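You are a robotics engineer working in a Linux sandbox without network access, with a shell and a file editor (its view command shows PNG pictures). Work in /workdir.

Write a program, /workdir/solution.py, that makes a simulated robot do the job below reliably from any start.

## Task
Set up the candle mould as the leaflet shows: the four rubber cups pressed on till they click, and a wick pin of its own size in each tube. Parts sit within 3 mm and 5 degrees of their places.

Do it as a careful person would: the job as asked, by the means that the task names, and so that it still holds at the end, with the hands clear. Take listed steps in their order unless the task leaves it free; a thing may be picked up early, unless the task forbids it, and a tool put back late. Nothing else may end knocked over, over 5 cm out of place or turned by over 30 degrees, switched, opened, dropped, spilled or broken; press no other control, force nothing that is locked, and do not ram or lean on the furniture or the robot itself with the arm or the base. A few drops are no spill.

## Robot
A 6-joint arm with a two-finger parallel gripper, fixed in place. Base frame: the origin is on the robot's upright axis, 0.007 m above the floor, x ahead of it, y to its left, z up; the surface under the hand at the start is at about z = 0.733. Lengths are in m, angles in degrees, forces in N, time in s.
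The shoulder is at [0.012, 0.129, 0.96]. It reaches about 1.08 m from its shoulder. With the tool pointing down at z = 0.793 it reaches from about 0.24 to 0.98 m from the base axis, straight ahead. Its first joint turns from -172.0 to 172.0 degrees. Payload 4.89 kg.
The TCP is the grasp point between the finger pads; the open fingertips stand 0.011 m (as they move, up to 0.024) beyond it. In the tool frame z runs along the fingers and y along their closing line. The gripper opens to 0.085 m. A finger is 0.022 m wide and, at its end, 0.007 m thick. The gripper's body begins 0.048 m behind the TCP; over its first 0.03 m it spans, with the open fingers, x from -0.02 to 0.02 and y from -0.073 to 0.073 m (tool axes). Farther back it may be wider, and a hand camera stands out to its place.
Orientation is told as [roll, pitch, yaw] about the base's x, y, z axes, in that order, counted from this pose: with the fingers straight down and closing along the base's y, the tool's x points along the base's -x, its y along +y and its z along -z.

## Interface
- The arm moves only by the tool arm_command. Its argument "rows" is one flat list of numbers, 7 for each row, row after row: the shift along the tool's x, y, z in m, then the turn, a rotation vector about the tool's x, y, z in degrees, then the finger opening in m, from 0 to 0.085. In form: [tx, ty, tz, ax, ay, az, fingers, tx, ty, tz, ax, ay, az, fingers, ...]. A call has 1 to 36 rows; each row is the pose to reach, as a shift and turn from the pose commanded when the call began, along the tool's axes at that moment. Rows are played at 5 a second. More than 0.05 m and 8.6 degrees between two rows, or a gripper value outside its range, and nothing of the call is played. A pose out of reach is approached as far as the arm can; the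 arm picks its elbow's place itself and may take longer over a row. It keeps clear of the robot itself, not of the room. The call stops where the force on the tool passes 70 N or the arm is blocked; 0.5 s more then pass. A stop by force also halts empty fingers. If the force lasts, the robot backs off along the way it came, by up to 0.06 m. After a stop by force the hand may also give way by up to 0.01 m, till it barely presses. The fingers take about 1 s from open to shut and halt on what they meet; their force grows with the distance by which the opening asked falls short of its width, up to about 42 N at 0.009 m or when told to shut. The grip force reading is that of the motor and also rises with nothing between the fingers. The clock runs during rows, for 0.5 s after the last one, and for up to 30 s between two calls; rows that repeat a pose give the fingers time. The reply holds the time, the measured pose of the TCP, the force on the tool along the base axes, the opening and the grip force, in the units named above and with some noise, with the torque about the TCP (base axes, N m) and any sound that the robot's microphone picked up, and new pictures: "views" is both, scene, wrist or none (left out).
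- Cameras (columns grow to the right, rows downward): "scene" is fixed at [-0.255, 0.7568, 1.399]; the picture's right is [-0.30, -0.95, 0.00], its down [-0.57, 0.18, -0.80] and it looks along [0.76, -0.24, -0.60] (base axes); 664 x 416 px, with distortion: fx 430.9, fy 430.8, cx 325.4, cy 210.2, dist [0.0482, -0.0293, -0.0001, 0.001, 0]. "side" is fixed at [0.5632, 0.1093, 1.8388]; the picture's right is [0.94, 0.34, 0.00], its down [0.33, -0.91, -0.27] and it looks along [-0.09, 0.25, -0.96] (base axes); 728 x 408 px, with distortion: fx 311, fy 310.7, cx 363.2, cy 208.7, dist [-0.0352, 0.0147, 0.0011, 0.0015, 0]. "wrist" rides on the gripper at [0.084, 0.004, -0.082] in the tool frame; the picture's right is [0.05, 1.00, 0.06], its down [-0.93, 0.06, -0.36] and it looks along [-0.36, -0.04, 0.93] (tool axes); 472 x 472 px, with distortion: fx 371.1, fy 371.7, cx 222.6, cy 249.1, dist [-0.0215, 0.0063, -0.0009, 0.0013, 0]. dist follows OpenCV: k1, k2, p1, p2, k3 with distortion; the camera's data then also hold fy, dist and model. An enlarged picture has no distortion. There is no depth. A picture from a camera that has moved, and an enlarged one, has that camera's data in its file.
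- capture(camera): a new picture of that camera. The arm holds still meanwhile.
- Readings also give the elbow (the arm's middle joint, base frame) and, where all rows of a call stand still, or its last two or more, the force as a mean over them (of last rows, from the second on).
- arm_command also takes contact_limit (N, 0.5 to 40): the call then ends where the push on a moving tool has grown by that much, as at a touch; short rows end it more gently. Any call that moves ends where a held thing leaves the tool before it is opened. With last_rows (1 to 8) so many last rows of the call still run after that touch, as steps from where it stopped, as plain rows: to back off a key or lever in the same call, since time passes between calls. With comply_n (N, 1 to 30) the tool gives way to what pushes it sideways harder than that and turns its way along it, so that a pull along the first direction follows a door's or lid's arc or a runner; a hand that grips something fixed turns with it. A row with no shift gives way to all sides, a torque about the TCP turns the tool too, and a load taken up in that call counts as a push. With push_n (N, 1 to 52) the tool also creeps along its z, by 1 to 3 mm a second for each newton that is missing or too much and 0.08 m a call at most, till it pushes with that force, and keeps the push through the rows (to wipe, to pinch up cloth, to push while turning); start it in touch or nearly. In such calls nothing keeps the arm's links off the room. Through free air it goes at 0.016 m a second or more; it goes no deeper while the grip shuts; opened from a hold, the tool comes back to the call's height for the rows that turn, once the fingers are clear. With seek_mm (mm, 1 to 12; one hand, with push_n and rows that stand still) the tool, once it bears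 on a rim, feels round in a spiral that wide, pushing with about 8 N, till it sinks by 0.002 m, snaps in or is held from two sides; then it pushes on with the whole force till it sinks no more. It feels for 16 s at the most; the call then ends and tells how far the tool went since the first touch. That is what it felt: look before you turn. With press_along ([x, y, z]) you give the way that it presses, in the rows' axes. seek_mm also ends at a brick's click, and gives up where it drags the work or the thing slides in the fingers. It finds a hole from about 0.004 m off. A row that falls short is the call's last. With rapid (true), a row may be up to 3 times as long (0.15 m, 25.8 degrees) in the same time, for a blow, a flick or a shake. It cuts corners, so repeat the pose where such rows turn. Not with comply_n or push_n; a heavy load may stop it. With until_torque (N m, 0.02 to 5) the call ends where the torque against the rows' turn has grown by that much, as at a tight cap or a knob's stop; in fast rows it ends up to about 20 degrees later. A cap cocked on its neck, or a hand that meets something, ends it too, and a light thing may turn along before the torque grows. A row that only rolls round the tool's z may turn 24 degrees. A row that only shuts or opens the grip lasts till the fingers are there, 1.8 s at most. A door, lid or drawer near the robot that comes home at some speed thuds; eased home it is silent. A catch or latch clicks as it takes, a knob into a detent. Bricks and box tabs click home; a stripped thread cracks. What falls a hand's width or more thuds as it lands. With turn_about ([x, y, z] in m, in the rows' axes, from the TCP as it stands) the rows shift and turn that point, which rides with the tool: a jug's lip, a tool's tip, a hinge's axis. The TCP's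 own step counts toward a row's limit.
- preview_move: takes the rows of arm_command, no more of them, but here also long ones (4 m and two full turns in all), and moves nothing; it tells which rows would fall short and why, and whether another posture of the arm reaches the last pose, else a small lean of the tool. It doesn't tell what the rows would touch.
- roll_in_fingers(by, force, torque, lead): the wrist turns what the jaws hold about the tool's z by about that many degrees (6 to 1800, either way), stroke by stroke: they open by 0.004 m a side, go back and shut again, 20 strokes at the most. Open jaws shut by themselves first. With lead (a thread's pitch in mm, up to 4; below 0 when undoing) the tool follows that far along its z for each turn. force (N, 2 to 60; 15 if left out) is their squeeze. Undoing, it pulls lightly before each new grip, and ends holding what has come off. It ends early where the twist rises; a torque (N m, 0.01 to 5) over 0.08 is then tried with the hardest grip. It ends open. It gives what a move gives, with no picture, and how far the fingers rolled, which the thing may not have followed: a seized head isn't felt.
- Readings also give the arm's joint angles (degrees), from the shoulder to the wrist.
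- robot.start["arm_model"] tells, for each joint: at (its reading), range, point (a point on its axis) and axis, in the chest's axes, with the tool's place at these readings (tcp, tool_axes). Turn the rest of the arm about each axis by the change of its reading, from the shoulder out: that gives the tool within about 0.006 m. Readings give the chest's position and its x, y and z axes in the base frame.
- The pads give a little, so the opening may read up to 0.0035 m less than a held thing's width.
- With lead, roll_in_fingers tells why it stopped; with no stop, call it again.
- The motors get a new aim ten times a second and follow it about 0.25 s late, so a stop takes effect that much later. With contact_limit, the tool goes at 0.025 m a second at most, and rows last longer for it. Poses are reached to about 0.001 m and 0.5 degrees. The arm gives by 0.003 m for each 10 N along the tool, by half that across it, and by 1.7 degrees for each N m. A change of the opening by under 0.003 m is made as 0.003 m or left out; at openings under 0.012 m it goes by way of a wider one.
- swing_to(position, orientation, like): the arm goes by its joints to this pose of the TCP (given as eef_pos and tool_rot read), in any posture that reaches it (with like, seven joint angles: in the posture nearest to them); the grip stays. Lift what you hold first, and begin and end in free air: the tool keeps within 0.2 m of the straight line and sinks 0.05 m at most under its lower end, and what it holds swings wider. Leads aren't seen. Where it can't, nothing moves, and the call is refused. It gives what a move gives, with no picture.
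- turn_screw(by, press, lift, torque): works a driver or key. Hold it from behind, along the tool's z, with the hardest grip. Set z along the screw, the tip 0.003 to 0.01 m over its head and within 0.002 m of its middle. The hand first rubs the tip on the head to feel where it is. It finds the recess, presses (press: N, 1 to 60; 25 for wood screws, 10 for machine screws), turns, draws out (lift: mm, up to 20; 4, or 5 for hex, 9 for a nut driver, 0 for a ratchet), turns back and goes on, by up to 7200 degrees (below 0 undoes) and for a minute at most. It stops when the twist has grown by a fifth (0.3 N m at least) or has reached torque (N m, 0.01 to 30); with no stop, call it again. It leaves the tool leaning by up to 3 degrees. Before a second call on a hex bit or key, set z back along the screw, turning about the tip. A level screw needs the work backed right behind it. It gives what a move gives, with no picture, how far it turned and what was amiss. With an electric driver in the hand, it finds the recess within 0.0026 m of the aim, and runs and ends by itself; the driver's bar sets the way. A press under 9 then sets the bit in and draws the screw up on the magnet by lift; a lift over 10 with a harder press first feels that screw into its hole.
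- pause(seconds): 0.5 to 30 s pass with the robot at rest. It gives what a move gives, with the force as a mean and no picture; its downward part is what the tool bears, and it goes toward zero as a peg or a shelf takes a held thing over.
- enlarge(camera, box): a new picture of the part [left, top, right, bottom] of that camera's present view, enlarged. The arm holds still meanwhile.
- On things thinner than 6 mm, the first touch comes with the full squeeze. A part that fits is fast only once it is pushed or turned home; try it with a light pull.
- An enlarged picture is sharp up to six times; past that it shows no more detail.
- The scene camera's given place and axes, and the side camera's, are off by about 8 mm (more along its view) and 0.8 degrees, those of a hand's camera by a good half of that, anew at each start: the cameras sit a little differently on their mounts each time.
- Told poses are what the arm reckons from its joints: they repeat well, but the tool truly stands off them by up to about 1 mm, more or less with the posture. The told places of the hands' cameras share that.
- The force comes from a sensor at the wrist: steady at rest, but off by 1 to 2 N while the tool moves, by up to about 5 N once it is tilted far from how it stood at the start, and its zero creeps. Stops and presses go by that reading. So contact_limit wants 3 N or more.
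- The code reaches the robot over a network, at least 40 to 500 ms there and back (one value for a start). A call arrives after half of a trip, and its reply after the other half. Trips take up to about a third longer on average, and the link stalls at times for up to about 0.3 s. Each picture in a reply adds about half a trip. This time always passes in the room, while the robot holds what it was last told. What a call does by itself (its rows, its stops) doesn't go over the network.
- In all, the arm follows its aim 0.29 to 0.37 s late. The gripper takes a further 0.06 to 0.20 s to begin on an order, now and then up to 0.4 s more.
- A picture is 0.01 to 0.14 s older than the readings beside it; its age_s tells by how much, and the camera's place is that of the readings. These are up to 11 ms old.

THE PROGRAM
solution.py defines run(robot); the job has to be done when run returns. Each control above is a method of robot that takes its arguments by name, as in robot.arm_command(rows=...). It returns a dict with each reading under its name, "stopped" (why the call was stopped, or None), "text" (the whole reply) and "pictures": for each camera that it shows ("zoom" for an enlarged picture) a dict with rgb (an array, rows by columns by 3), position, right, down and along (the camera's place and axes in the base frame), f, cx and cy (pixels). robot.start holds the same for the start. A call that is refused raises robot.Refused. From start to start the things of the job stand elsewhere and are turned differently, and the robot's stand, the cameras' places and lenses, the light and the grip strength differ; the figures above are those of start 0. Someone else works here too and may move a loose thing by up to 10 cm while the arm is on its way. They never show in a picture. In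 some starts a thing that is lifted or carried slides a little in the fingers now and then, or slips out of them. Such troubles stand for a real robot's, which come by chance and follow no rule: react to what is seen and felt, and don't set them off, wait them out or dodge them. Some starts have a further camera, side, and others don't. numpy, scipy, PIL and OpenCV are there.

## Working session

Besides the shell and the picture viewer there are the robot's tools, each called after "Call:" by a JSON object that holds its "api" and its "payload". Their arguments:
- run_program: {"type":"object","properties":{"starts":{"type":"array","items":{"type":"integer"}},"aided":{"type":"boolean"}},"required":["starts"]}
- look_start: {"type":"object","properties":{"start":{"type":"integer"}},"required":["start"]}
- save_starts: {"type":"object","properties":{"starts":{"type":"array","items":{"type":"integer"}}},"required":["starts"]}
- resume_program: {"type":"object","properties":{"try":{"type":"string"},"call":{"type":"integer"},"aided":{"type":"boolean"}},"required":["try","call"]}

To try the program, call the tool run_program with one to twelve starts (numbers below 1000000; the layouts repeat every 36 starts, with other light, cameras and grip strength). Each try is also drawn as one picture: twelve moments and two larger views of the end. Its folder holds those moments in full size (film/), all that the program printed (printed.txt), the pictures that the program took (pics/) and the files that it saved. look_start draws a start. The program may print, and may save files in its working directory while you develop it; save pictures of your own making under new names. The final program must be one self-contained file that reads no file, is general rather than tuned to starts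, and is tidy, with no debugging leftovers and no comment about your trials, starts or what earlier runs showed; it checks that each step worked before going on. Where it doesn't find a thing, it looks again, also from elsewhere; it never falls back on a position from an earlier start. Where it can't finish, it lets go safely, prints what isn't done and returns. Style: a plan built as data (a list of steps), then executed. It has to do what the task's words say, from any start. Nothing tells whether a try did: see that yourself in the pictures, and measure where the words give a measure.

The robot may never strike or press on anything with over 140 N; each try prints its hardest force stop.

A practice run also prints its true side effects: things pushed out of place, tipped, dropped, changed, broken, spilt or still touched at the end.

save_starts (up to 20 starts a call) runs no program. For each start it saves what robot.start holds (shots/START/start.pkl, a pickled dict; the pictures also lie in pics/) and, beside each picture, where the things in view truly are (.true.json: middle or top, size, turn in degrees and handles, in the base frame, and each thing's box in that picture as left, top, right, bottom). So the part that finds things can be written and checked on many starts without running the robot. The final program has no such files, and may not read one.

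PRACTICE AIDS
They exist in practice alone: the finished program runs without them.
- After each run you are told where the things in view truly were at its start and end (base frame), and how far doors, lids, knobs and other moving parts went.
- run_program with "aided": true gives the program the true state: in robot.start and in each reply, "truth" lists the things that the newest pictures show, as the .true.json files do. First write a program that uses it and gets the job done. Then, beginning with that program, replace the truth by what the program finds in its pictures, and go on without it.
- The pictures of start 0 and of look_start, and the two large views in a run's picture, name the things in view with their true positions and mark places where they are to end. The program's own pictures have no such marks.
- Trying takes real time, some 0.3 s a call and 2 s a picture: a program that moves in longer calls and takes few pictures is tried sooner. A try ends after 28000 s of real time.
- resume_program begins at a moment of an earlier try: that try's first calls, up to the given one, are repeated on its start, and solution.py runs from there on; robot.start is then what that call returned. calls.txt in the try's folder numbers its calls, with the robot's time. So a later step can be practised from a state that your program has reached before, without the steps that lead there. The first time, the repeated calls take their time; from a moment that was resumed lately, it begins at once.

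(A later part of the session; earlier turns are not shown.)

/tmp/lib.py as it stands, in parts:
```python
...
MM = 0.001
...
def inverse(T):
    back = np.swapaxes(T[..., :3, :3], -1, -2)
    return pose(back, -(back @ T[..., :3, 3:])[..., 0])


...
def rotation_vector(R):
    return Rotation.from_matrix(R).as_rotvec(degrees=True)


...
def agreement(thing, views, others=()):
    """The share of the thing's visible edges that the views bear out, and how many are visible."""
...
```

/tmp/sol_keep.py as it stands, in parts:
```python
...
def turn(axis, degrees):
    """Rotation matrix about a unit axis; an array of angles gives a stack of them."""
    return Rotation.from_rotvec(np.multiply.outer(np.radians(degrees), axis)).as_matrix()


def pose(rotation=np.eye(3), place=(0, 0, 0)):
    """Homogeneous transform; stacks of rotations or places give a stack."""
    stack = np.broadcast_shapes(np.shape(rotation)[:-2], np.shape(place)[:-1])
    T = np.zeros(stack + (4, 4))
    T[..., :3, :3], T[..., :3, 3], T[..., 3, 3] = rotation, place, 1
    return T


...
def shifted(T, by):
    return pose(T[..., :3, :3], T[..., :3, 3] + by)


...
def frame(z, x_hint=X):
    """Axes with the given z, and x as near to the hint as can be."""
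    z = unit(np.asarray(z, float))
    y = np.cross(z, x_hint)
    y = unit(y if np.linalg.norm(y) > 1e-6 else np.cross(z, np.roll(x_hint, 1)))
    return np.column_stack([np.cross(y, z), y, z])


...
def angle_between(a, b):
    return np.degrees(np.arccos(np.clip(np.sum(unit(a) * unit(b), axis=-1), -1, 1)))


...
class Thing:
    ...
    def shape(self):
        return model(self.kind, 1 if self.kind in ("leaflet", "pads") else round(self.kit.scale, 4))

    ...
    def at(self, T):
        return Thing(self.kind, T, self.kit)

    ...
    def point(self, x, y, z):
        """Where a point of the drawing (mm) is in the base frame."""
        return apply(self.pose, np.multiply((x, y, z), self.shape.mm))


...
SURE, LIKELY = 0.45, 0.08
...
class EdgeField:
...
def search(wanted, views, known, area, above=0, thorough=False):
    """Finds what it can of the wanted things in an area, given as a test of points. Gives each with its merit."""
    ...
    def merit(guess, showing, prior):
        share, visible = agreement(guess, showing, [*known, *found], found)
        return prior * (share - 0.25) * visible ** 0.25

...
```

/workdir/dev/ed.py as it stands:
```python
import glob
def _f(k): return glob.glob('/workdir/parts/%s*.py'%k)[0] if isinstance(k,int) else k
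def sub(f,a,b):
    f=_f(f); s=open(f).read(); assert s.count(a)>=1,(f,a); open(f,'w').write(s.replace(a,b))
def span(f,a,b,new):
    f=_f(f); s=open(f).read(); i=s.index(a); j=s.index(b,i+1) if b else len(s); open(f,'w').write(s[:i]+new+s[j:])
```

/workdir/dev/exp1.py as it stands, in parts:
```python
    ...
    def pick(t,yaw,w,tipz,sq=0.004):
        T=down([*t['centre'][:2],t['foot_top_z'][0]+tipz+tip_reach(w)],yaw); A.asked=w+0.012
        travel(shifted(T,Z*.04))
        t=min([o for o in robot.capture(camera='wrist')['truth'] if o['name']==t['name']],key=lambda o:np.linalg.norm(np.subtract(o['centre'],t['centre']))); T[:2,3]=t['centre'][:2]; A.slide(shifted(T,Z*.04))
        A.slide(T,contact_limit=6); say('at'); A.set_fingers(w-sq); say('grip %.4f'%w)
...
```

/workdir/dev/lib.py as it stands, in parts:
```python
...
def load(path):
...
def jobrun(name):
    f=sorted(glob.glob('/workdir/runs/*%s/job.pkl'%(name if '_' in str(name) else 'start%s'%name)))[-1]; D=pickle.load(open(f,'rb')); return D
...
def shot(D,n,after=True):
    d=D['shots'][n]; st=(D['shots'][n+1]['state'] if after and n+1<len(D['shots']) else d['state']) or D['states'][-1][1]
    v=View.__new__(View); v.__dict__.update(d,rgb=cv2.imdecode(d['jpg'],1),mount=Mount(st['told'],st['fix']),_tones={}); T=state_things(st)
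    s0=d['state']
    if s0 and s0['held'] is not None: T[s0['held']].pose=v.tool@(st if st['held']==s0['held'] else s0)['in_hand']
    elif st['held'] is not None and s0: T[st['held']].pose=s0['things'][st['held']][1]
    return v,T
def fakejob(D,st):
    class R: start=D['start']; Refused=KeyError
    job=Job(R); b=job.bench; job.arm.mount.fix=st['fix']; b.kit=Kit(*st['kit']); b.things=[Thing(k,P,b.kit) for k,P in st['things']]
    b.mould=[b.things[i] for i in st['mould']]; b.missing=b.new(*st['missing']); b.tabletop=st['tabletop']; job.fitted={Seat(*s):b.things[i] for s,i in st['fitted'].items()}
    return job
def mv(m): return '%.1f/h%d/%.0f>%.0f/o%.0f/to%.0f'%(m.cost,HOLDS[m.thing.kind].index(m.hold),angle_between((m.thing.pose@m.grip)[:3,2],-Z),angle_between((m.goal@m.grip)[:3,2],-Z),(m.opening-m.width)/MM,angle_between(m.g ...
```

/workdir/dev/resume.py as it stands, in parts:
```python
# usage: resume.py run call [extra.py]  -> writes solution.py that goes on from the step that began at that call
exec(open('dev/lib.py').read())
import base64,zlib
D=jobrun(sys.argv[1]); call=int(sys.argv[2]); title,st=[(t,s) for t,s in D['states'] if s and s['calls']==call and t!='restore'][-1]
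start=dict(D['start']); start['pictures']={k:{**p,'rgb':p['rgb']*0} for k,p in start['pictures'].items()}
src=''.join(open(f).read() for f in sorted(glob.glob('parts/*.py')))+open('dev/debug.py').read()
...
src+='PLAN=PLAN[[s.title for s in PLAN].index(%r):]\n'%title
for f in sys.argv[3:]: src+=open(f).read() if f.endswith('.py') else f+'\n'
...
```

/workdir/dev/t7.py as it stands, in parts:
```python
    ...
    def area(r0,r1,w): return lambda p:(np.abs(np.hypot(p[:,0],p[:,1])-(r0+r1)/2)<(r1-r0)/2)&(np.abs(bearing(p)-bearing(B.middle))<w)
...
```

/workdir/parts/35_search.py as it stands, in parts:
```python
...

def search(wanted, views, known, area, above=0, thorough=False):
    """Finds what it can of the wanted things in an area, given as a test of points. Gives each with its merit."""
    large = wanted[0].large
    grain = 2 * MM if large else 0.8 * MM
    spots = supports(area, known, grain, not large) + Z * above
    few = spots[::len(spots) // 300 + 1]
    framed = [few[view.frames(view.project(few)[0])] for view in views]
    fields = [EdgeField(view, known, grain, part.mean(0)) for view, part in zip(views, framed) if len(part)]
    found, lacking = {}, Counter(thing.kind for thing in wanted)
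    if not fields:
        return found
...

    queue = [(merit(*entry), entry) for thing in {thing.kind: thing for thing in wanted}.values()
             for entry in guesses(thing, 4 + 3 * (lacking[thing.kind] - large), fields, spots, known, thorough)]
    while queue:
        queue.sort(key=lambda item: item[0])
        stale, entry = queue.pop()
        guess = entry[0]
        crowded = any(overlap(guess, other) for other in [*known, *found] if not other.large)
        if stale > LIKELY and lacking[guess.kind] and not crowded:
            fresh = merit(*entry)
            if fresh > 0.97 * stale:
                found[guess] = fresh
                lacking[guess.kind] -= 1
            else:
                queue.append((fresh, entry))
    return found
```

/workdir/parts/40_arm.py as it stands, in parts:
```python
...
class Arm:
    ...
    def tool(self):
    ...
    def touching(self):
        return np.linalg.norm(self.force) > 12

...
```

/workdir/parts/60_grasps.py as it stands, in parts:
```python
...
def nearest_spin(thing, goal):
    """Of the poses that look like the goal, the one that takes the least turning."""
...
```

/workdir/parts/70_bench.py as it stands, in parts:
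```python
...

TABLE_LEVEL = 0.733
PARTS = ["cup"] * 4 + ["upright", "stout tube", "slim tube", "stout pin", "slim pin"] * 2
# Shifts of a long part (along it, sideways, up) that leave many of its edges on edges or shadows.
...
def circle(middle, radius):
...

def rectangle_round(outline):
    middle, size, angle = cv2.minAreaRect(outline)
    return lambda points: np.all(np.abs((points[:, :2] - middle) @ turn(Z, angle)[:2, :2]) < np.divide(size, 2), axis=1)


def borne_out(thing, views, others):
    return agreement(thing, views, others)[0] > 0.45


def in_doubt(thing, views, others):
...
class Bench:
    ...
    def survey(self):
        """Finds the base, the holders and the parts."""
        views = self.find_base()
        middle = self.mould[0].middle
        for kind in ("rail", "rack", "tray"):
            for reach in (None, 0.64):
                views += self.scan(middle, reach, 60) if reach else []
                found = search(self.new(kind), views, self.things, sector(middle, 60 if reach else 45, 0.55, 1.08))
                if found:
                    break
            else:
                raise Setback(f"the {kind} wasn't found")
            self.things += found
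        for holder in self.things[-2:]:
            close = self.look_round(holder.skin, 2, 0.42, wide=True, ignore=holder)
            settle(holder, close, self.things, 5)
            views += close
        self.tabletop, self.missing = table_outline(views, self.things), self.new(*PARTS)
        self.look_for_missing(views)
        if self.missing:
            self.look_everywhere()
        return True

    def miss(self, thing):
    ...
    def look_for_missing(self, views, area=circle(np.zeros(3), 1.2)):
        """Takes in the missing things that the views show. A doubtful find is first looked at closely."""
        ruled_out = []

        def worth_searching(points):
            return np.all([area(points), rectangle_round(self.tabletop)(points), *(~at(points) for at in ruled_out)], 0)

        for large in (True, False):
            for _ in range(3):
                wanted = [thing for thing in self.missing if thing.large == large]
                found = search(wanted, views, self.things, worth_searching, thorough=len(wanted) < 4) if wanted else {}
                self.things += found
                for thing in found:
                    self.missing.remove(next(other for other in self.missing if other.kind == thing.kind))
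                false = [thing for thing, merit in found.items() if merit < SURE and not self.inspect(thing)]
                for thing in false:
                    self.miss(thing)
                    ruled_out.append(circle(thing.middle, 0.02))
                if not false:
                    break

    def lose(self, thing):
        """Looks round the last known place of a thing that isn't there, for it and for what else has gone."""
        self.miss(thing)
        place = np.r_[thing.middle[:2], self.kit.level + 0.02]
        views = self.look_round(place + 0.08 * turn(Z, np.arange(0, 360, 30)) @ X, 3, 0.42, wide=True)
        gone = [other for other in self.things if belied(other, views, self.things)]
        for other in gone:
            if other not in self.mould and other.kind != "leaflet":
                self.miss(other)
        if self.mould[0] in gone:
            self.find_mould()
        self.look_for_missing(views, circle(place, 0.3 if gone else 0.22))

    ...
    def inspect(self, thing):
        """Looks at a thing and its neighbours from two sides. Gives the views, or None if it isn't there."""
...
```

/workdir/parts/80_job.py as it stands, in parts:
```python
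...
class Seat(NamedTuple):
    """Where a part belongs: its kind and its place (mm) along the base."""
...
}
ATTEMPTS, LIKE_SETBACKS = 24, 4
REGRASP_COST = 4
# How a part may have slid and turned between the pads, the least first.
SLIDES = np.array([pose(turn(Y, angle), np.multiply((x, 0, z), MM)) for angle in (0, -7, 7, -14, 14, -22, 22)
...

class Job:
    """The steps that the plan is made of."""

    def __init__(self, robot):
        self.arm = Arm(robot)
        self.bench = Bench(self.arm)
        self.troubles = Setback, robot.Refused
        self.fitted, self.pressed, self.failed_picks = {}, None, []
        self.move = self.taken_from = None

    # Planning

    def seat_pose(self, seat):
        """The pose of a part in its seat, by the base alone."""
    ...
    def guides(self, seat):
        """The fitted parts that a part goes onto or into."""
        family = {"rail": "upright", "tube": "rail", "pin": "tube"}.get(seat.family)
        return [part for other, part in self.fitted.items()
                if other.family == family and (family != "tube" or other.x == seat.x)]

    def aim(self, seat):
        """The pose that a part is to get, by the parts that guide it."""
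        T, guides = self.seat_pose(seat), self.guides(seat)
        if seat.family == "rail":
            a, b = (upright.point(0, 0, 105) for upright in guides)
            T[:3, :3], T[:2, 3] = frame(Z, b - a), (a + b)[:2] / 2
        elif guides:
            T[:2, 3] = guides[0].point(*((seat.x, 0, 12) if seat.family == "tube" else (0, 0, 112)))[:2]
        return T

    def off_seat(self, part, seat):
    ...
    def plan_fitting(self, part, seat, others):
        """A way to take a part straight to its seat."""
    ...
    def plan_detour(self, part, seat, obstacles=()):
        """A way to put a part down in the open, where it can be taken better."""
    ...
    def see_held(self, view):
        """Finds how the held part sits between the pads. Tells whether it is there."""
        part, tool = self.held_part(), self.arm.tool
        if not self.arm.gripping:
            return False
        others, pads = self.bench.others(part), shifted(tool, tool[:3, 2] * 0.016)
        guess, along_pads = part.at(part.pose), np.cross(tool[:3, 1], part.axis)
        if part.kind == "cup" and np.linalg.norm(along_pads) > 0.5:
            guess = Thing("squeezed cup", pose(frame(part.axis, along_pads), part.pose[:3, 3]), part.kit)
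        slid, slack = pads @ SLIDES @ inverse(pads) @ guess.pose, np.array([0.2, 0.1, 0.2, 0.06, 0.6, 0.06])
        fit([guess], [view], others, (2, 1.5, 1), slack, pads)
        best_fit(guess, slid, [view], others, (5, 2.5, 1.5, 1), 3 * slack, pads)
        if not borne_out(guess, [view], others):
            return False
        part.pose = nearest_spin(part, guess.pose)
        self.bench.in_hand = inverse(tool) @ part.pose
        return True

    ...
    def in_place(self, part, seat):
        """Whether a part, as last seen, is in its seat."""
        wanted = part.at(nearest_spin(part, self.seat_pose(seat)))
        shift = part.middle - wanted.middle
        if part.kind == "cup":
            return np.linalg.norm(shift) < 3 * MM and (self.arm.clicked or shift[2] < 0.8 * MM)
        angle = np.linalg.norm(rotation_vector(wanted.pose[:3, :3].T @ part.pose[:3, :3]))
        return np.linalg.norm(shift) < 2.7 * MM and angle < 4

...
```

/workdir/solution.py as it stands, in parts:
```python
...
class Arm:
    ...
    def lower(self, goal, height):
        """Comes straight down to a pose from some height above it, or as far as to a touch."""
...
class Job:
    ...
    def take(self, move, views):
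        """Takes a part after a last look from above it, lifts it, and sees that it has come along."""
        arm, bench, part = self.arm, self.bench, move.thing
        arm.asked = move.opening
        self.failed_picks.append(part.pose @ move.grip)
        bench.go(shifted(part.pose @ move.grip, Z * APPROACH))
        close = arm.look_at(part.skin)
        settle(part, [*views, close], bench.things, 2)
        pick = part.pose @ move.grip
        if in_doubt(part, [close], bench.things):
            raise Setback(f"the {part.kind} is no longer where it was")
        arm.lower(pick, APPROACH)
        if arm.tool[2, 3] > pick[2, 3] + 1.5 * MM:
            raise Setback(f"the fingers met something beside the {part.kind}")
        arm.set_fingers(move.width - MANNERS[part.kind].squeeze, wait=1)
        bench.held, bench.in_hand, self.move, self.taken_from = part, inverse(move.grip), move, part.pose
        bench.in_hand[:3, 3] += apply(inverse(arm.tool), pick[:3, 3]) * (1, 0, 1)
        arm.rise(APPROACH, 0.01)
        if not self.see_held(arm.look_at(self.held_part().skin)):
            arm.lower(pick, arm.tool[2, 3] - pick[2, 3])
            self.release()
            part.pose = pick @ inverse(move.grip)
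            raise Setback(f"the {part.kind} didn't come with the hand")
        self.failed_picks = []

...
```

```bash
cd /workdir && cat > dev/t25.py <<'EOF'
exec(open('dev/lib.py').read())
for name in sys.argv[1:]:
  for f in sorted(glob.glob('runs/%s*/job.pkl'%name)):
    D=pickle.load(open(f,'rb')); P0=D['states'][1][1]['things'][0][1]; out=[]
    for title,st in D['states'][6:]:
        d=inverse(P0)@st['things'][0][1]; out.append(np.r_[d[:3,3]/MM,rotation_vector(d[:3,:3])[2]])
    out=np.array(out); print(f.split('/')[1],'%.3f'%st['kit'][0],'z',out[:,2].round(1),'max xy',np.abs(out[:,:2]).max(0).round(1),'yaw',np.abs(out[:,3]).max().round(2))
EOF
python dev/t25.py 024 025 027 028; grep -B1 -A0 "in_place" runs/028_start84/out.txt | grep -v "^--" | sed -n 9,50p | cut -c1-100; grep "mould" runs/028_start84/out.txt | sed -n 14,34p | tr '\n' ';' | tr -s ' '
```

```text
024_start70 0.942 z [-0.8 -0.2 -0.3 -0.3 -0.4 -0.4 -0.3  0.3 -0.1 -0.1 -0.5 -0.3 -0.6] max xy [0.6 0.6] yaw 0.24
024_start71 0.992 z [-0.3  0.3 -0.1 -0.1  1.   0.8  1.1  0.7  0.8  0.5  0.6 -0.   0.1] max xy [0.7 0.9] yaw 0.22
024_start72 0.957 z [ 0.6 -0.4 -0.1 -0.1  0.4  0.  -0.3 -0.8 -0.9 -0.6 -0.5 -0.1 -1.4] max xy [0.8 0.8] yaw 0.25
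024_start73 0.997 z [-0.3 -0.2 -0.1 -0.1  0.5  0.7  0.5  0.4  1.1  0.4  0.6  0.9  0.6] max xy [0.4 0.8] yaw 0.37
025_start75 0.931 z [ 0.7  0.4  0.1  0.1  0.9  1.2  0.3  0.7  0.7  0.7  0.5 -0.2  0.4] max xy [1.1 0.7] yaw 0.82
025_start76 0.985 z [0.4 0.6 0.7 0.7 1.2 1.5 0.9 1.7 1.2 1.5 1.1 1.7 1.1] max xy [1.  0.6] yaw 0.25
025_start77 0.945 z [ 0.2 -0.2  0.4  0.4  1.   1.3  1.   1.   1.1  1.   1.3  0.8  0.7] max xy [0.5 0.7] yaw 0.63
025_start78 0.952 z [-0.1  0.1 -0.1 -0.1  0.2  0.1 -0.1  0.5  0.6  0.2 -0.2  0.4 -0.3] max xy [0.7 1.4] yaw 0.48
027_start79 0.928 z [-0.   1.8  1.   1.   2.7  2.2  1.8  2.   1.9  2.   1.6  1.6] max xy [1.3 2.1] yaw 0.49
027_start80 0.951 z [ 0.2 -0.1  0.3  0.3  1.2  1.1  0.6  0.9  0.6  0.7  0.7  0.6  0.4] max xy [0.7 0.6] yaw 0.32
027_start81 0.952 z [ 0.1 -0.  -0.3 -0.3 -0.1 -0.3 -0.3 -0.4 -0.6 -0.9 -0.5  0.1  0.1] max xy [0.7 0.6] yaw 0.31
027_start82 0.971 z [-0.2  0.4 -0.  -0.  -0.  -0.2 -0.1 -0.1 -0.1  0.2 -0.6 -0.2 -0.5] max xy [0.6 0.6] yaw 0.39
028_start83 0.932 z [0.  0.8 0.5 0.5 0.8 1.2 0.4 1.  0.6 1.  1.  1.3 0.9] max xy [0.7 1. ] yaw 0.31
028_start84 0.986 z [-0.5 -0.  -0.6 -0.6 -0.5 -0.3 -0.6 -0.4 -0.4 -1.  -1.6 -0.8 -0.9] max xy [0.4 1.3] yaw 0.36
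028_start85 0.978 z [ 0.1 -0.   0.   0.   0.6  0.6] max xy [0.3 0.4] yaw 0.16
028_start86 0.993 z [ 0.1  0.1  0.1  0.1  0.1  0.3  0.2  0.3 -0.3 -0.2  0.  -0.   0.3] max xy [0.6 0.7] yaw 0.32
 441 inspect upright[0.548 0.385 0.815]/0 [-0.1 -0.2 0.9] v57:0.81/88 v58:0.72/152 
 441   in_place upright -122 [0 -0.3 0.4][0 0 -0.1]  
 506 inspect upright[0.746 0.524 0.815]/0 [0.5 0.7 0.8] v64:0.77/90 v65:0.66/155 
 506   in_place upright 122 [0.4 -0.2 1.4][0 0 0]  
 562 inspect rail[0.647 0.454 0.854]/0 [0 -0.2 0.5] v71:0.73/345 v72:0.76/401 
 562   in_place rail 0 [0.1 -0.5 0.5][0 0 0.2]  
 618 inspect stout tube[0.624 0.439 0.826]/0 [0.4 0.4 1.3] v78:0.83/180 v79:0.73/193 
 618   in_place stout tube -29 [1.2 0.2 1.2][0 0 0]  
 676 inspect stout tube[0.67 0.472 0.826]/0 [0.3 1.1 1.3] v85:0.77/192 v86:0.72/193 
 676   in_place stout tube 29 [0.5 0.4 1.2][0 0 0]  
 727 inspect slim tube[0.582 0.408 0.826]/0 [0.1 0.3 1.1] v92:0.78/155 v93:0.75/152 
 727   in_place slim tube -81 [0.5 -0.6 1.3][0 0 0]  
 828 inspect slim tube[0.712 0.5 0.826]/0 [-0.3 0 1.6] v104:0.73/150 v105:0.75/154 
 828   in_place slim tube 81 [0.6 -0.5 1.3][0 0 0]  
 876 inspect stout pin[0.624 0.439 0.872]/0 [0.3 0.1 1.4] v111:0.79/141 v112:0.83/133 
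 876   in_place stout pin -29 [1.4 -0.1 1.4][0 0 0]  
 922 inspect stout pin[0.671 0.471 0.871]/0 [0.9 -0.1 0.9] v118:0.70/167 v119:0.81/136 
 922   in_place stout pin 29 [0.6 0 1.6][0 0 0]  
1384 inspect slim pin[0.583 0.408 0.872]/0 [0.4 -1.6 2.3] v180:0.75/129 v181:0.68/108 
1384   in_place slim pin -81 [1 -0.8 2.2][0 0 0]  
1467 inspect slim pin[0.713 0.499 0.872]/0 [0.1 1 2.6] v192:0.79/119 v193:0.75/111 
1467   in_place slim pin 81 [0.7 -1.6 1.9][0 0 0]  
1477   mould [0 -0.3 -0.1] v195:0.64/3296 
1477   in_place upright -122 [0.5 0.2 1.6][0 0 0.3]  
1477   in_place upright 122 [-0.4 0.8 2][0 0 0.1]  
1477   in_place rail 0 [0.5 -0.2 1.1][0 0 0.1]  
1477   in_place stout tube -29 [0.5 1.4 1.8][1.4 -0.6 0]  
1477   in_place stout tube 29 [0.2 0.5 1.9][0 0 0]  
1477   in_place slim tube -81 [1.1 -0.7 1.7][0 0 0]  
1477   in_place slim tube 81 [0.4 -0.3 2][0 0 0]  
1477   in_place stout pin -29 [0 -0.3 1.7][0 0 0]  
1477   in_place stout pin 29 [0.1 0.1 1.8][0 0 0]  
1477   in_place slim pin -81 [1.3 -1.2 1.8][0 0 0]  
1477   in_place slim pin 81 [0.3 -0.8 2][0 0 0]  
 441 mould [-0.2 0.2 0.5] v58:0.70/543 ; 473 mould [-0.3 -0.6 0] v63:0.75/393 ; 506 mould [0.4 0.5 -0.6] v65:0.73/480 ; 542 mould [-0.2 0 0] v70:0.82/453 ; 600 mould [0.4 0.4 0] v77:0.73/310 ; 618 mould [-0.5 -0.7 0.1] v79:0.72/900 ; 659 mould [-0.3 0.3 0] v84:0.70/855 ; 676 mould [0.5 0 0.2] v86:0.72/1175 ; 708 mould [0.1 -0.2 0] v91:0.73/496 ; 727 mould [-0.1 0.1 -0.3] v93:0.69/1289 ; 811 mould [0.6 0.5 0] v103:0.73/213 ; 828 mould [-0.8 0.4 0.2] v105:0.69/1182 ; 862 mould [0.1 -0.2 0] v110:0.72/435 ; 876 mould [0.1 0.2 0] v112:0.77/1046 ; 907 mould [-0.3 -0.2 0] v117:0.73/1377 ; 922 mould [0.6 -0.2 -0.7] v119:0.71/1305 ; 992 mould [-0.2 1 0] v129:0.68/176 ;1024 mould [-0.3 -1.2 -0.9] v131:0.62/1009 ;1039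 mould [0.2 1 0] v134:0.60/500 ;1071 mould [-0.4 -0.8 0.1] v136:0.61/923 ;1085 mould [0.6 1.3 0] v139:0.62/496 ;
```

```bash
cd /workdir && python - <<'EOF'
import re,glob,numpy as np,collections
A=collections.defaultdict(list);B=collections.defaultdict(list)
for f in sorted(glob.glob('runs/02[34578]*/out.txt')):
    d={}
    for l in open(f):
        if 'check the fin' in l: break
        m=re.search(r' in_place (.*) (-?\d+) \[(.*?)\]',l)
        if m: d[m[1].split()[-1],int(m[2])]=np.array(m[3].split(),float)
    for (k,x),v in d.items():
        g={'rail':lambda:(d['upright',122]+d['upright',-122])/2,'tube':lambda:d['rail',0],'pin':lambda:d['tube',x]}.get(k,lambda:0)()
        A[k].append(v);B[k].append(v-g)
for k in A:
    for n,M in(('base',A),('guide',B)):
        M=np.array(M[k]); print(k,n,'z mean %.2f sd %.2f min %.1f max %.1f'%(M[:,2].mean(),M[:,2].std(),M[:,2].min(),M[:,2].max()),'norm top',np.sort(np.linalg.norm(M,axis=1))[-4:].round(1))
EOF
awk '($1>=470 && $1<=660)' runs/028_start83/out.txt | cut -c1-130
```

```text
cup base z mean 0.67 sd 0.32 min -0.9 max 1.4 norm top [1.2 1.2 1.5 1.5]
cup guide z mean 0.67 sd 0.32 min -0.9 max 1.4 norm top [1.2 1.2 1.5 1.5]
upright base z mean 0.35 sd 0.41 min -0.5 max 1.4 norm top [1.  1.1 1.2 1.5]
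upright guide z mean 0.35 sd 0.41 min -0.5 max 1.4 norm top [1.  1.1 1.2 1.5]
rail base z mean -0.30 sd 0.54 min -1.5 max 0.5 norm top [1.2 1.2 1.2 1.8]
rail guide z mean -0.65 sd 0.53 min -1.9 max 0.1 norm top [1.4 1.6 1.7 2.2]
tube base z mean 0.44 sd 0.53 min -0.5 max 1.6 norm top [1.7 1.7 1.7 1.8]
tube guide z mean 0.73 sd 0.28 min 0.2 max 1.3 norm top [1.7 1.7 1.7 2.1]
pin base z mean 0.59 sd 0.59 min -0.7 max 2.2 norm top [2.3 2.3 2.5 2.6]
pin guide z mean 0.13 sd 0.32 min -0.6 max 0.9 norm top [1.3 1.4 1.4 1.5]
 478   lower short 0.2 
 483   held [0 0.2] -0.4 w-0.0/40N v67:0.81/166 
 483   STOP row 10: the held thing left the tool
 486   held [0 0] 0.0 w-7.8/0N  
 486 SETBACK the rail didn't get to its place  call 272
 504 search 1/1 11s v69-71 rail[0.381 0.719 0.752]/15:1.60
 525 inspect rail[0.38 0.718 0.752]/14 [-0.8 -1.2 -0.6] v72:0.72/443 v73:0.84/451 
 525 take cost 2.2 hold 0 tilt 14>0 open +22 call 300
 532   lower short -0.3 
 536   held [0 0.3] -0.1 w-0.0/34N v75:0.73/171 
 536   STOP row 8: the held thing left the tool
 539   held [0 0] 0.0 w-9.0/0N  
 539 SETBACK the rail didn't get to its place  call 308
 555   GONE leaflet[0.597 0.914 0.868]/60 0.21/324
 555 search 1/1 11s v77-79 rail[0.435 0.69 0.748]/20:1.58
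 574 inspect rail[0.435 0.691 0.749]/21 [0.5 0.8 1.5] v80:0.59/452 v81:0.75/395 
 574 NUDGE rail[0.435 0.691 0.749]/21 call 336
 583   lower short 0.3 
 598 inspect rail[0.435 0.69 0.75]/20 [0.3 -0.3 1.1] v82:0.07/452! 
 612 search 1/1 11s v84-86 rail[0.453 0.71 0.741]/0:1.99
 631 inspect rail[0.454 0.71 0.741]/0 [0.7 0.5 0.1] v87:0.84/387 v88:0.71/427 
 631 take cost 1.2 hold 0 tilt 0>0 open +22 call 378
 638   lower short 0.4 
 643   held [0.2 0.1] 0.1 w-0.0/34N v90:0.79/171 
 646   held [-0.3 0.1] 0.0 w-0.0/35N v91:0.80/171 
 646   mould [-0.4 0.1 0] v91:0.81/462 
 653   lower short 1.3 touch
```

```bash
cd /workdir && cat > /tmp/e5.py <<'EOF'
exec(open('dev/ed.py').read())
sub(40,'np.linalg.norm(self.force) > 12','np.linalg.norm(self.force) > 16')
span(80,'        T, guides = self.seat_pose(seat), self.guides(seat)','        return T\n','''        T, guides = self.seat_pose(seat), self.guides(seat)
        if guides:
            _, mouth, depth = GUIDES[seat.family]
            mouths = [guide.point(seat.x * guide.large, 0, mouth) for guide in guides]
            T[:3, 3] = np.mean(mouths, axis=0) - Z * depth * guides[0].shape.mm
            if seat.family == "rail":
                T[:3, :3] = frame(Z, mouths[1] - mouths[0])
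''')
sub(80,'''        family = {"rail": "upright", "tube": "rail", "pin": "tube"}.get(seat.family)
''','''        family = GUIDES[seat.family][0] if seat.family in GUIDES else None
''')
sub(80,'''ATTEMPTS, LIKE_SETBACKS''','''# What a family goes onto or into, the height (mm) at which that guides it, and how far below that it ends.
GUIDES = {"rail": ("upright", 105, 15.5), "tube": ("rail", 12, 91.5), "pin": ("tube", 112, 40)}
ATTEMPTS, LIKE_SETBACKS''')
sub(80,'wanted = part.at(nearest_spin(part, self.seat_pose(seat)))','wanted = part.at(nearest_spin(part, self.aim(seat)))')
span(80,'# How a part may have slid','\n\n\nclass Job','''# How a part may have turned, and slid across and down (mm), between the pads; the least first.
SLIDES = np.array([pose(turn(Y, angle), np.multiply((x, 0, z), MM)) for angle in (0, -7, 7, -14, 14, -22, 22)
                   for x, z in ((0, 0), (0, 6), (0, 12), (0, 18), (0, 24), (-6, 0), (6, 0), (0, -6))])''')
sub(80,'''        others, pads = self.bench.others(part), shifted(tool, tool[:3, 2] * 0.016)
''','''        downhill = np.degrees(np.arctan2(-tool[2, 0], -tool[2, 2]))
        others, pads = self.bench.others(part), tool @ pose(turn(Y, downhill), Z * 0.016)
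''')
span(70,'def rectangle_round','\n\n\ndef borne_out','''def rectangle_round(outline, margin):
    middle, size, angle = cv2.minAreaRect(outline)
    axes, half = turn(Z, angle)[:2, :2], np.divide(size, 2) + margin
    return lambda points: np.all(np.abs((points[:, :2] - middle) @ axes) < half, axis=1)''')
span(70,'        ruled_out = []\n','    def lose','''        disproved = []

        def on_table(points):
            return area(points) & rectangle_round(self.tabletop, OVERHANG)(points)

        for large in (True, False):
            for _ in range(3):
                wanted = [thing for thing in self.missing if thing.large == large]
                found = search(wanted, views, self.things, on_table, 0, len(wanted) < 4, disproved) if wanted else {}
                self.things += found
                for thing in found:
                    self.missing.remove(next(other for other in self.missing if other.kind == thing.kind))
                doubtful = {thing: thing.at(thing.pose) for thing, merit in found.items() if merit < SURE}
                false = [thing for thing in doubtful if not self.inspect(thing)]
                for thing in false:
                    self.miss(thing)
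                    disproved.append(doubtful[thing])
                if not false:
                    break

''')
sub(70,'TABLE_LEVEL = 0.733\n','TABLE_LEVEL, OVERHANG = 0.733, 0.05\n')
sub(35,'''def search(wanted, views, known, area, above=0, thorough=False):
    """Finds what it can of the wanted things in an area, given as a test of points. Gives each with its merit."""
''','''def same_guess(a, b):
    return a.kind == b.kind and np.linalg.norm(a.middle - b.middle) < 0.015 and angle_between(a.axis, b.axis) < 25


def search(wanted, views, known, area, above=0, thorough=False, disproved=()):
    """Finds what it can of the wanted things in an area, given as a test of points. Gives each with its merit."""
''')
sub(35,'''        if stale > LIKELY and lacking[guess.kind] and not crowded:
''','''        repeated = any(same_guess(guess, other) for other in disproved)
        if stale > LIKELY and lacking[guess.kind] and not (crowded or repeated):
''')
EOF
python /tmp/e5.py; awk 'length>120 {print FILENAME": "FNR": "length}' parts/*.py; cat dev/t14.py | cut -c1-250; (timeout 550 python dev/t19.py 028_start85 028_start83 028_start86 027_start82 > /tmp/a.txt &  timeout 550 python dev/t19.py 021_start62 021_start63 024_start70 028_start84 023_start69 > /tmp/b.txt; wait); cat /tmp/a.txt /tmp/b.txt
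```

```text
exec(open('dev/lib.py').read())
import resource
D=jobrun(sys.argv[1]); ns=eval(sys.argv[2]); kind=sys.argv[3]; true=np.array(eval(sys.argv[4]))
V=[shot(D,n,False)[0] for n in ns]; T=shot(D,ns[-1],False)[1]; kit=T[0].kit; del D
_p=proposals; G=[]
def proposals(*a):
    r=_p(*a)
    for s,g in r[:0]: print('  prop %.2f'%s,g.middle.round(3),'%.0f'%angle_between(g.axis,Z),'d=%.0f'%(np.linalg.norm(g.middle-true)/MM))
    G.extend(r)
    return r
t0=time.time(); area=circle(true,.22) if len(V)<5 else sector(T[0].middle,70,.35,1.2)
r=search([Thing(kind,pose(),kit)],V,T,area,thorough=True)
print('%.0fs'%(time.time()-t0),[(g.middle.round(3),round(r[g],2)) for g in r],resource.getrusage(0).ru_maxrss/1e3)
for s,g in sorted(G,key=lambda e:np.linalg.norm(e[1].middle-true))[:6]: print('  fit %.2f'%s,g.middle.round(3),'%.0f'%angle_between(g.axis,Z),'d=%.0f'%(np.linalg.norm(g.middle-true)/MM),'%.2f/%.0f'%agreement(g,V,T),'tint %.2f'%likeness(g,colours_on(g
g=min((g for s,g in G),key=lambda g:np.linalg.norm(g.middle-true)); c=g.at(shifted(g.pose,true-g.middle))
sheet([draw(v,[g]+T,T+[g],crop=c,size=300) for v in V if v.frames(v.project(true)[0])][:5],'v/x.png',5)
028_start85 53 upright True [-0.4 17.6] -0.1 0.54>0.72 
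028_start85 55 upright True [-2.4 16.4] -6.0 0.48>0.65 
028_start85 86 stout tube False [0. 0.] 0.0 0.13>0.13 
028_start85 95 stout tube False [-0. -0.] 0.0 0.17>0.17 
028_start85 quiet 18 max 1.3s
028_start83 68 rail False [-0.  0.] 0.0 0.13>0.13 
028_start83 76 rail False [0. 0.] 0.0 0.11>0.11 
028_start83 119 slim tube True [0.5 0.5] -2.1 0.51>0.68 
028_start83 138 stout pin True [1.1 1.9] -25.5 0.27>0.64 
028_start83 145 slim pin False [-0. -0.] 0.0 0.11>0.11 
028_start83 quiet 37 max 1.4s
028_start86 61 upright True [0.3 6.1] -0.0 0.48>0.79 
028_start86 68 rail False [-0.  0.] 0.0 0.09>0.09 
028_start86 90 stout tube False [-0. -0.] 0.0 0.09>0.09 
028_start86 130 stout pin True [0.5 1.2] -9.6 0.46>0.82 
028_start86 quiet 32 max 1.3s
027_start82 88 slim tube True [-0.4 -0.8] -2.1 0.52>0.76 
027_start82 101 slim tube False [-0.  0.] 0.0 0.08>0.08 
027_start82 140 slim pin True [-1.6  5.7] 1.5 0.48>0.76 
027_start82 141 slim pin True [-1.2 -1.2] 2.5 0.59>0.74 
027_start82 quiet 37 max 1.0s
021_start62 75 upright True [-1.6  5.5] -0.4 0.19>0.74 true 6/1 -> 0/0
021_start62 109 stout tube False [-0.  0.] 0.0 0.20>0.20 true 45/-0 -> 45/-0
021_start62 127 slim tube True [-5.9 24. ] -7.9 0.12>0.48 true 45/-0 -> 13/8
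021_start62 144 slim tube True [-0.5 -0.4] 2.6 0.49>0.73 true 2/3 -> 0/0
021_start62 166 stout pin True [-1.2  0.3] 9.2 0.48>0.81 true 3/10 -> 1/1
021_start62 167 stout pin True [-3.4  3.2] 12.1 0.43>0.74 true 4/13 -> 3/1
021_start62 173 stout pin True [-3.9  2.8] 16.4 0.44>0.75 true 7/17 -> 4/0
021_start62 179 stout pin True [-3.7  3. ] 15.7 0.41>0.73 true 6/17 -> 3/1
021_start62 227 slim pin True [0.4 0.7] -3.3 0.61>0.80 true 3/4 -> 1/1
021_start62 quiet 46 max 1.0s
021_start63 39 cup True [1.1 1.2] -3.2 0.37>0.46 true 3/3 -> 2/1
021_start63 78 upright True [-0.   0.7] -9.0 0.52>0.76 true 5/9 -> 1/-0
021_start63 79 upright True [-0.5 -0.1] -8.2 0.56>0.79 true 4/8 -> 1/-0
021_start63 80 upright True [0.1 0.4] -8.2 0.62>0.72 true 3/6 -> 2/-2
021_start63 86 upright True [ 2.  -5.7] -1.4 0.62>0.74 true 7/10 -> 2/9
021_start63 87 upright True [-4.4 -3.6] 11.1 0.47>0.76 true 9/13 -> 1/2
021_start63 91 upright True [-4.3 -3.9] 0.7 0.59>0.65 true 13/-0 -> 8/-1
021_start63 92 upright True [-3.9 -3.7] 1.1 0.62>0.68 true 12/-0 -> 7/-1
021_start63 148 slim tube True [0.  0.2] 1.6 0.52>0.70 true 1/3 -> 1/2
021_start63 quiet 31 max 0.9s
024_start70 quiet 36 max 1.1s
028_start84 quiet 56 max 1.3s
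023_start69 quiet 36 max 1.4s
```

```bash
cd /workdir && python - <<'EOF'
exec(open('dev/lib.py').read())
D=jobrun('028_start85'); st=D['shots'][92]['state']; job=fakejob(D,st); b=job.bench
V=[shot(D,n,False)[0] for n in (89,90,91)]
print([t.kind for t in b.missing]); t0=time.time(); b.look_for_missing(V,circle(np.array([.76,.137,.76]),.22)); t=b.things[-1]; print(time.time()-t0,t.kind,t.middle.round(3),angle_between(t.axis,Z),agreement(t,V,b.things))
seat=Seat('stout tube',29); print(mv(job.plan_fitting(t,seat,b.others(t))),mv(job.plan_detour(t,seat)))
for s in job.fitted: print(s,job.in_place(job.fitted[s],s),((job.aim(s)-job.seat_pose(s))[:3,3]/MM).round(1))
print(((job.aim(seat)-job.seat_pose(seat))[:3,3]/MM).round(1))
EOF
python dev/resume.py 028_start85 423 "PLAN=PLAN[:2]"
```

```text
['stout tube']
9.358773708343506 stout tube [0.668 0.106 0.755] 89.9319307540865 (0.7153112619772349, 592.6870221981736)
3.4/h0/40>50/o22/to0 7.9/h1/0>4/o22/to86
Seat(kind='cup', x=-81) True [0. 0. 0.]
Seat(kind='cup', x=-29) False [0. 0. 0.]
Seat(kind='cup', x=29) False [0. 0. 0.]
Seat(kind='cup', x=81) False [0. 0. 0.]
Seat(kind='upright', x=-122) True [0. 0. 0.]
Seat(kind='upright', x=122) True [0. 0. 0.]
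Seat(kind='rail', x=0) True [ 0.3  0.3 -0.3]
[-0.5 -0.1 -0.2]
fit the stout tube at +29 mm
```

Call:
{"api": "resume_program", "payload": {"try": "028_start85", "call": 423}}

```text
start 85: the program ran to its end; ended at 1141 s after 161 calls; force stops 0; side effects: none; picture: runs/029_start85/film.png
truly, at the start (base frame, m): candle mould base middle [0.564, 0.454, 0.755], turned 135.0 degrees; oak upright middle [0.303, 0.756, 0.801], turned 136.0 degrees; oak upright middle [0.401, 0.662, 0.801], turned 135.0 degrees; holed rail middle [0.405, 0.764, 0.761], turned -44.0 degrees; slim pewter tube middle [0.731, 0.345, 0.76], turned 38.0 degrees; slim wick pin middle [0.794, 0.273, 0.763], turned 12.0 degrees; stout pewter tube middle [0.759, 0.137, 0.795], turned 46.0 degrees; stout wick pin middle [1.028, 0.262, 0.751], turned -63.0 degrees; stout pewter tube middle [0.949, 0.131, 0.795], turned -63.0 degrees; stout wick pin middle [0.884, 0.204, 0.759], turned 10.0 degrees; slim pewter tube middle [0.677, 0.201, 0.752], turned -72.0 degrees; slim wick pin middle [0.726, 0.191, 0.755], turned -38.0 degrees; rubber cup middle [0.187, 0.676, 0.748], turned 134.0 degrees; rubber cup middle [0.27, 0.659, 0.755], turned 134.0 degrees; rubber cup middle [0.422, 0.548, 0.748], turned -13.0 degrees; rubber cup middle [0.412, 0.595, 0.755], turned 55.0 degrees
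truly, at the end (base frame, m): candle mould base middle [0.564, 0.454, 0.755], turned 135.0 degrees; oak upright middle [0.479, 0.538, 0.805], turned -135.0 degrees; oak upright middle [0.649, 0.37, 0.805], turned 45.0 degrees; holed rail middle [0.564, 0.455, 0.845], turned -45.0 degrees; slim pewter tube middle [0.731, 0.345, 0.76], turned 38.0 degrees; slim wick pin middle [0.794, 0.273, 0.763], turned 12.0 degrees; stout pewter tube middle [0.545, 0.474, 0.816], turned 1.0 degrees; stout wick pin middle [1.028, 0.262, 0.751], turned -63.0 degrees; stout pewter tube middle [0.585, 0.435, 0.816], turned -121.0 degrees; stout wick pin middle [0.884, 0.204, 0.759], turned 10.0 degrees; slim pewter tube middle [0.62, 0.399, 0.816], turned 39.0 degrees; slim wick pin middle [0.727, 0.185, 0.755], turned -63.0 degrees; rubber cup middle [0.544, 0.474, 0.759], turned 164.0 degrees; rubber cup middle [0.508, 0.51, 0.759], turned 47.0 degrees; rubber cup middle [0.62, 0.399, 0.759], turned 140.0 degrees; rubber cup middle [0.584, 0.434, 0.759], turned -65.0 degrees
The candle mould is set up.
```

```bash
cd /workdir && cut -c1-140 runs/029*/out.txt
```

```text
   0 == restore call 0
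 864 == fit the stout tube at +29 mm call 0
 920 search 1/1 51s v0-14 stout tube[0.668 0.105 0.755]/90:1.10
 962 inspect stout tube[0.668 0.105 0.755]/90 [0.2 -0.1 0.5] v15:0.76/189 v16:0.75/195 
 962 take cost 3.4 hold 0 tilt 40>50 open +22 call 81
 969   lower short -0.5 
 974   held [0.2 -0.2] -9.2 w-2.4/18N v18:0.77/196 
 988   held [-0.1 -0.2] 0.2 w-2.4/18N v19:0.76/195 
 988   mould [-0.2 -0.5 0] v19:0.63/442 
 993   lower short 35.2 touch
1013   press (8,) [1.3 -1.4 -34.6] [1.7, 3.4, 6.4] None
1024   mould [0.2 -0.1 0.4] v21:0.74/1165 
1024 inspect stout tube[0.545 0.474 0.816]/0 [1.3 -0.2 0.3] v20:0.82/191 v21:0.74/188 
1024   in_place stout tube 29 [-0.9 -0.1 -0.2][0 0 0]  
1024 == fit the slim tube at -81 mm call 102
1031 inspect slim tube[0.678 0.195 0.752]/86 [-0.2 -0.4 -0.8] v22:0.81/171 v23:0.80/155 
1031 take cost 2.7 hold 0 tilt 36>50 open +22 call 106
1042   lower short -0.4 
1045   STOP row 6: the held thing left the tool
1048   held [0 0] 0.0 w-4.7/0N  
1051   lower short 23.4 touch
1054 SETBACK the slim tube didn't come with the hand  call 117
1060 inspect slim tube[0.674 0.203 0.752]/86 [-4.1 7.6 0.2] v26:0.26/173! 
1079   GONE slim pin[0.725 0.191 0.755]/110 0.20/473
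1079 search 2/2 13s v28-30 slim tube[0.673 0.209 0.752]/87:1.02 slim pin[0.727 0.185 0.755]/110:0.93
1101 inspect slim tube[0.673 0.209 0.751]/87 [-0.3 -0.2 -0.9] v31:0.67/172 v32:0.87/171 
1101 take cost 2.7 hold 0 tilt 37>50 open +22 call 142
1109   lower short 0.1 
1114   held [0.2 0.2] 0.0 w-2.4/18N v34:0.86/88 
1122   held [-0.5 -0.2] 3.2 w-2.4/18N v35:0.79/97 
1122   mould [0.1 0 0] v35:0.67/218 
1130   lower short 1.7 touch
1141   mould [-0.2 -0.1 -0.4] v37:0.70/1120 
1141 inspect slim tube[0.62 0.398 0.816]/0 [0.6 -0.3 -0.3] v36:0.73/152 v37:0.81/152 
1141   in_place slim tube -81 [-0.1 -0.2 0][0 0 0]  
1141 END fmax 3.4 cpu 76 mem 523
```

```bash
cd /workdir && python - <<'EOF'
exec(open('dev/ed.py').read())
sub(80,'''            arm.lower(pick, arm.tool[2, 3] - pick[2, 3])
''','''            if arm.gripping:
                arm.lower(pick, arm.tool[2, 3] - pick[2, 3])
''')
EOF
cat parts/*.py dev/debug.py > solution.py
```

```text
(no output)
```

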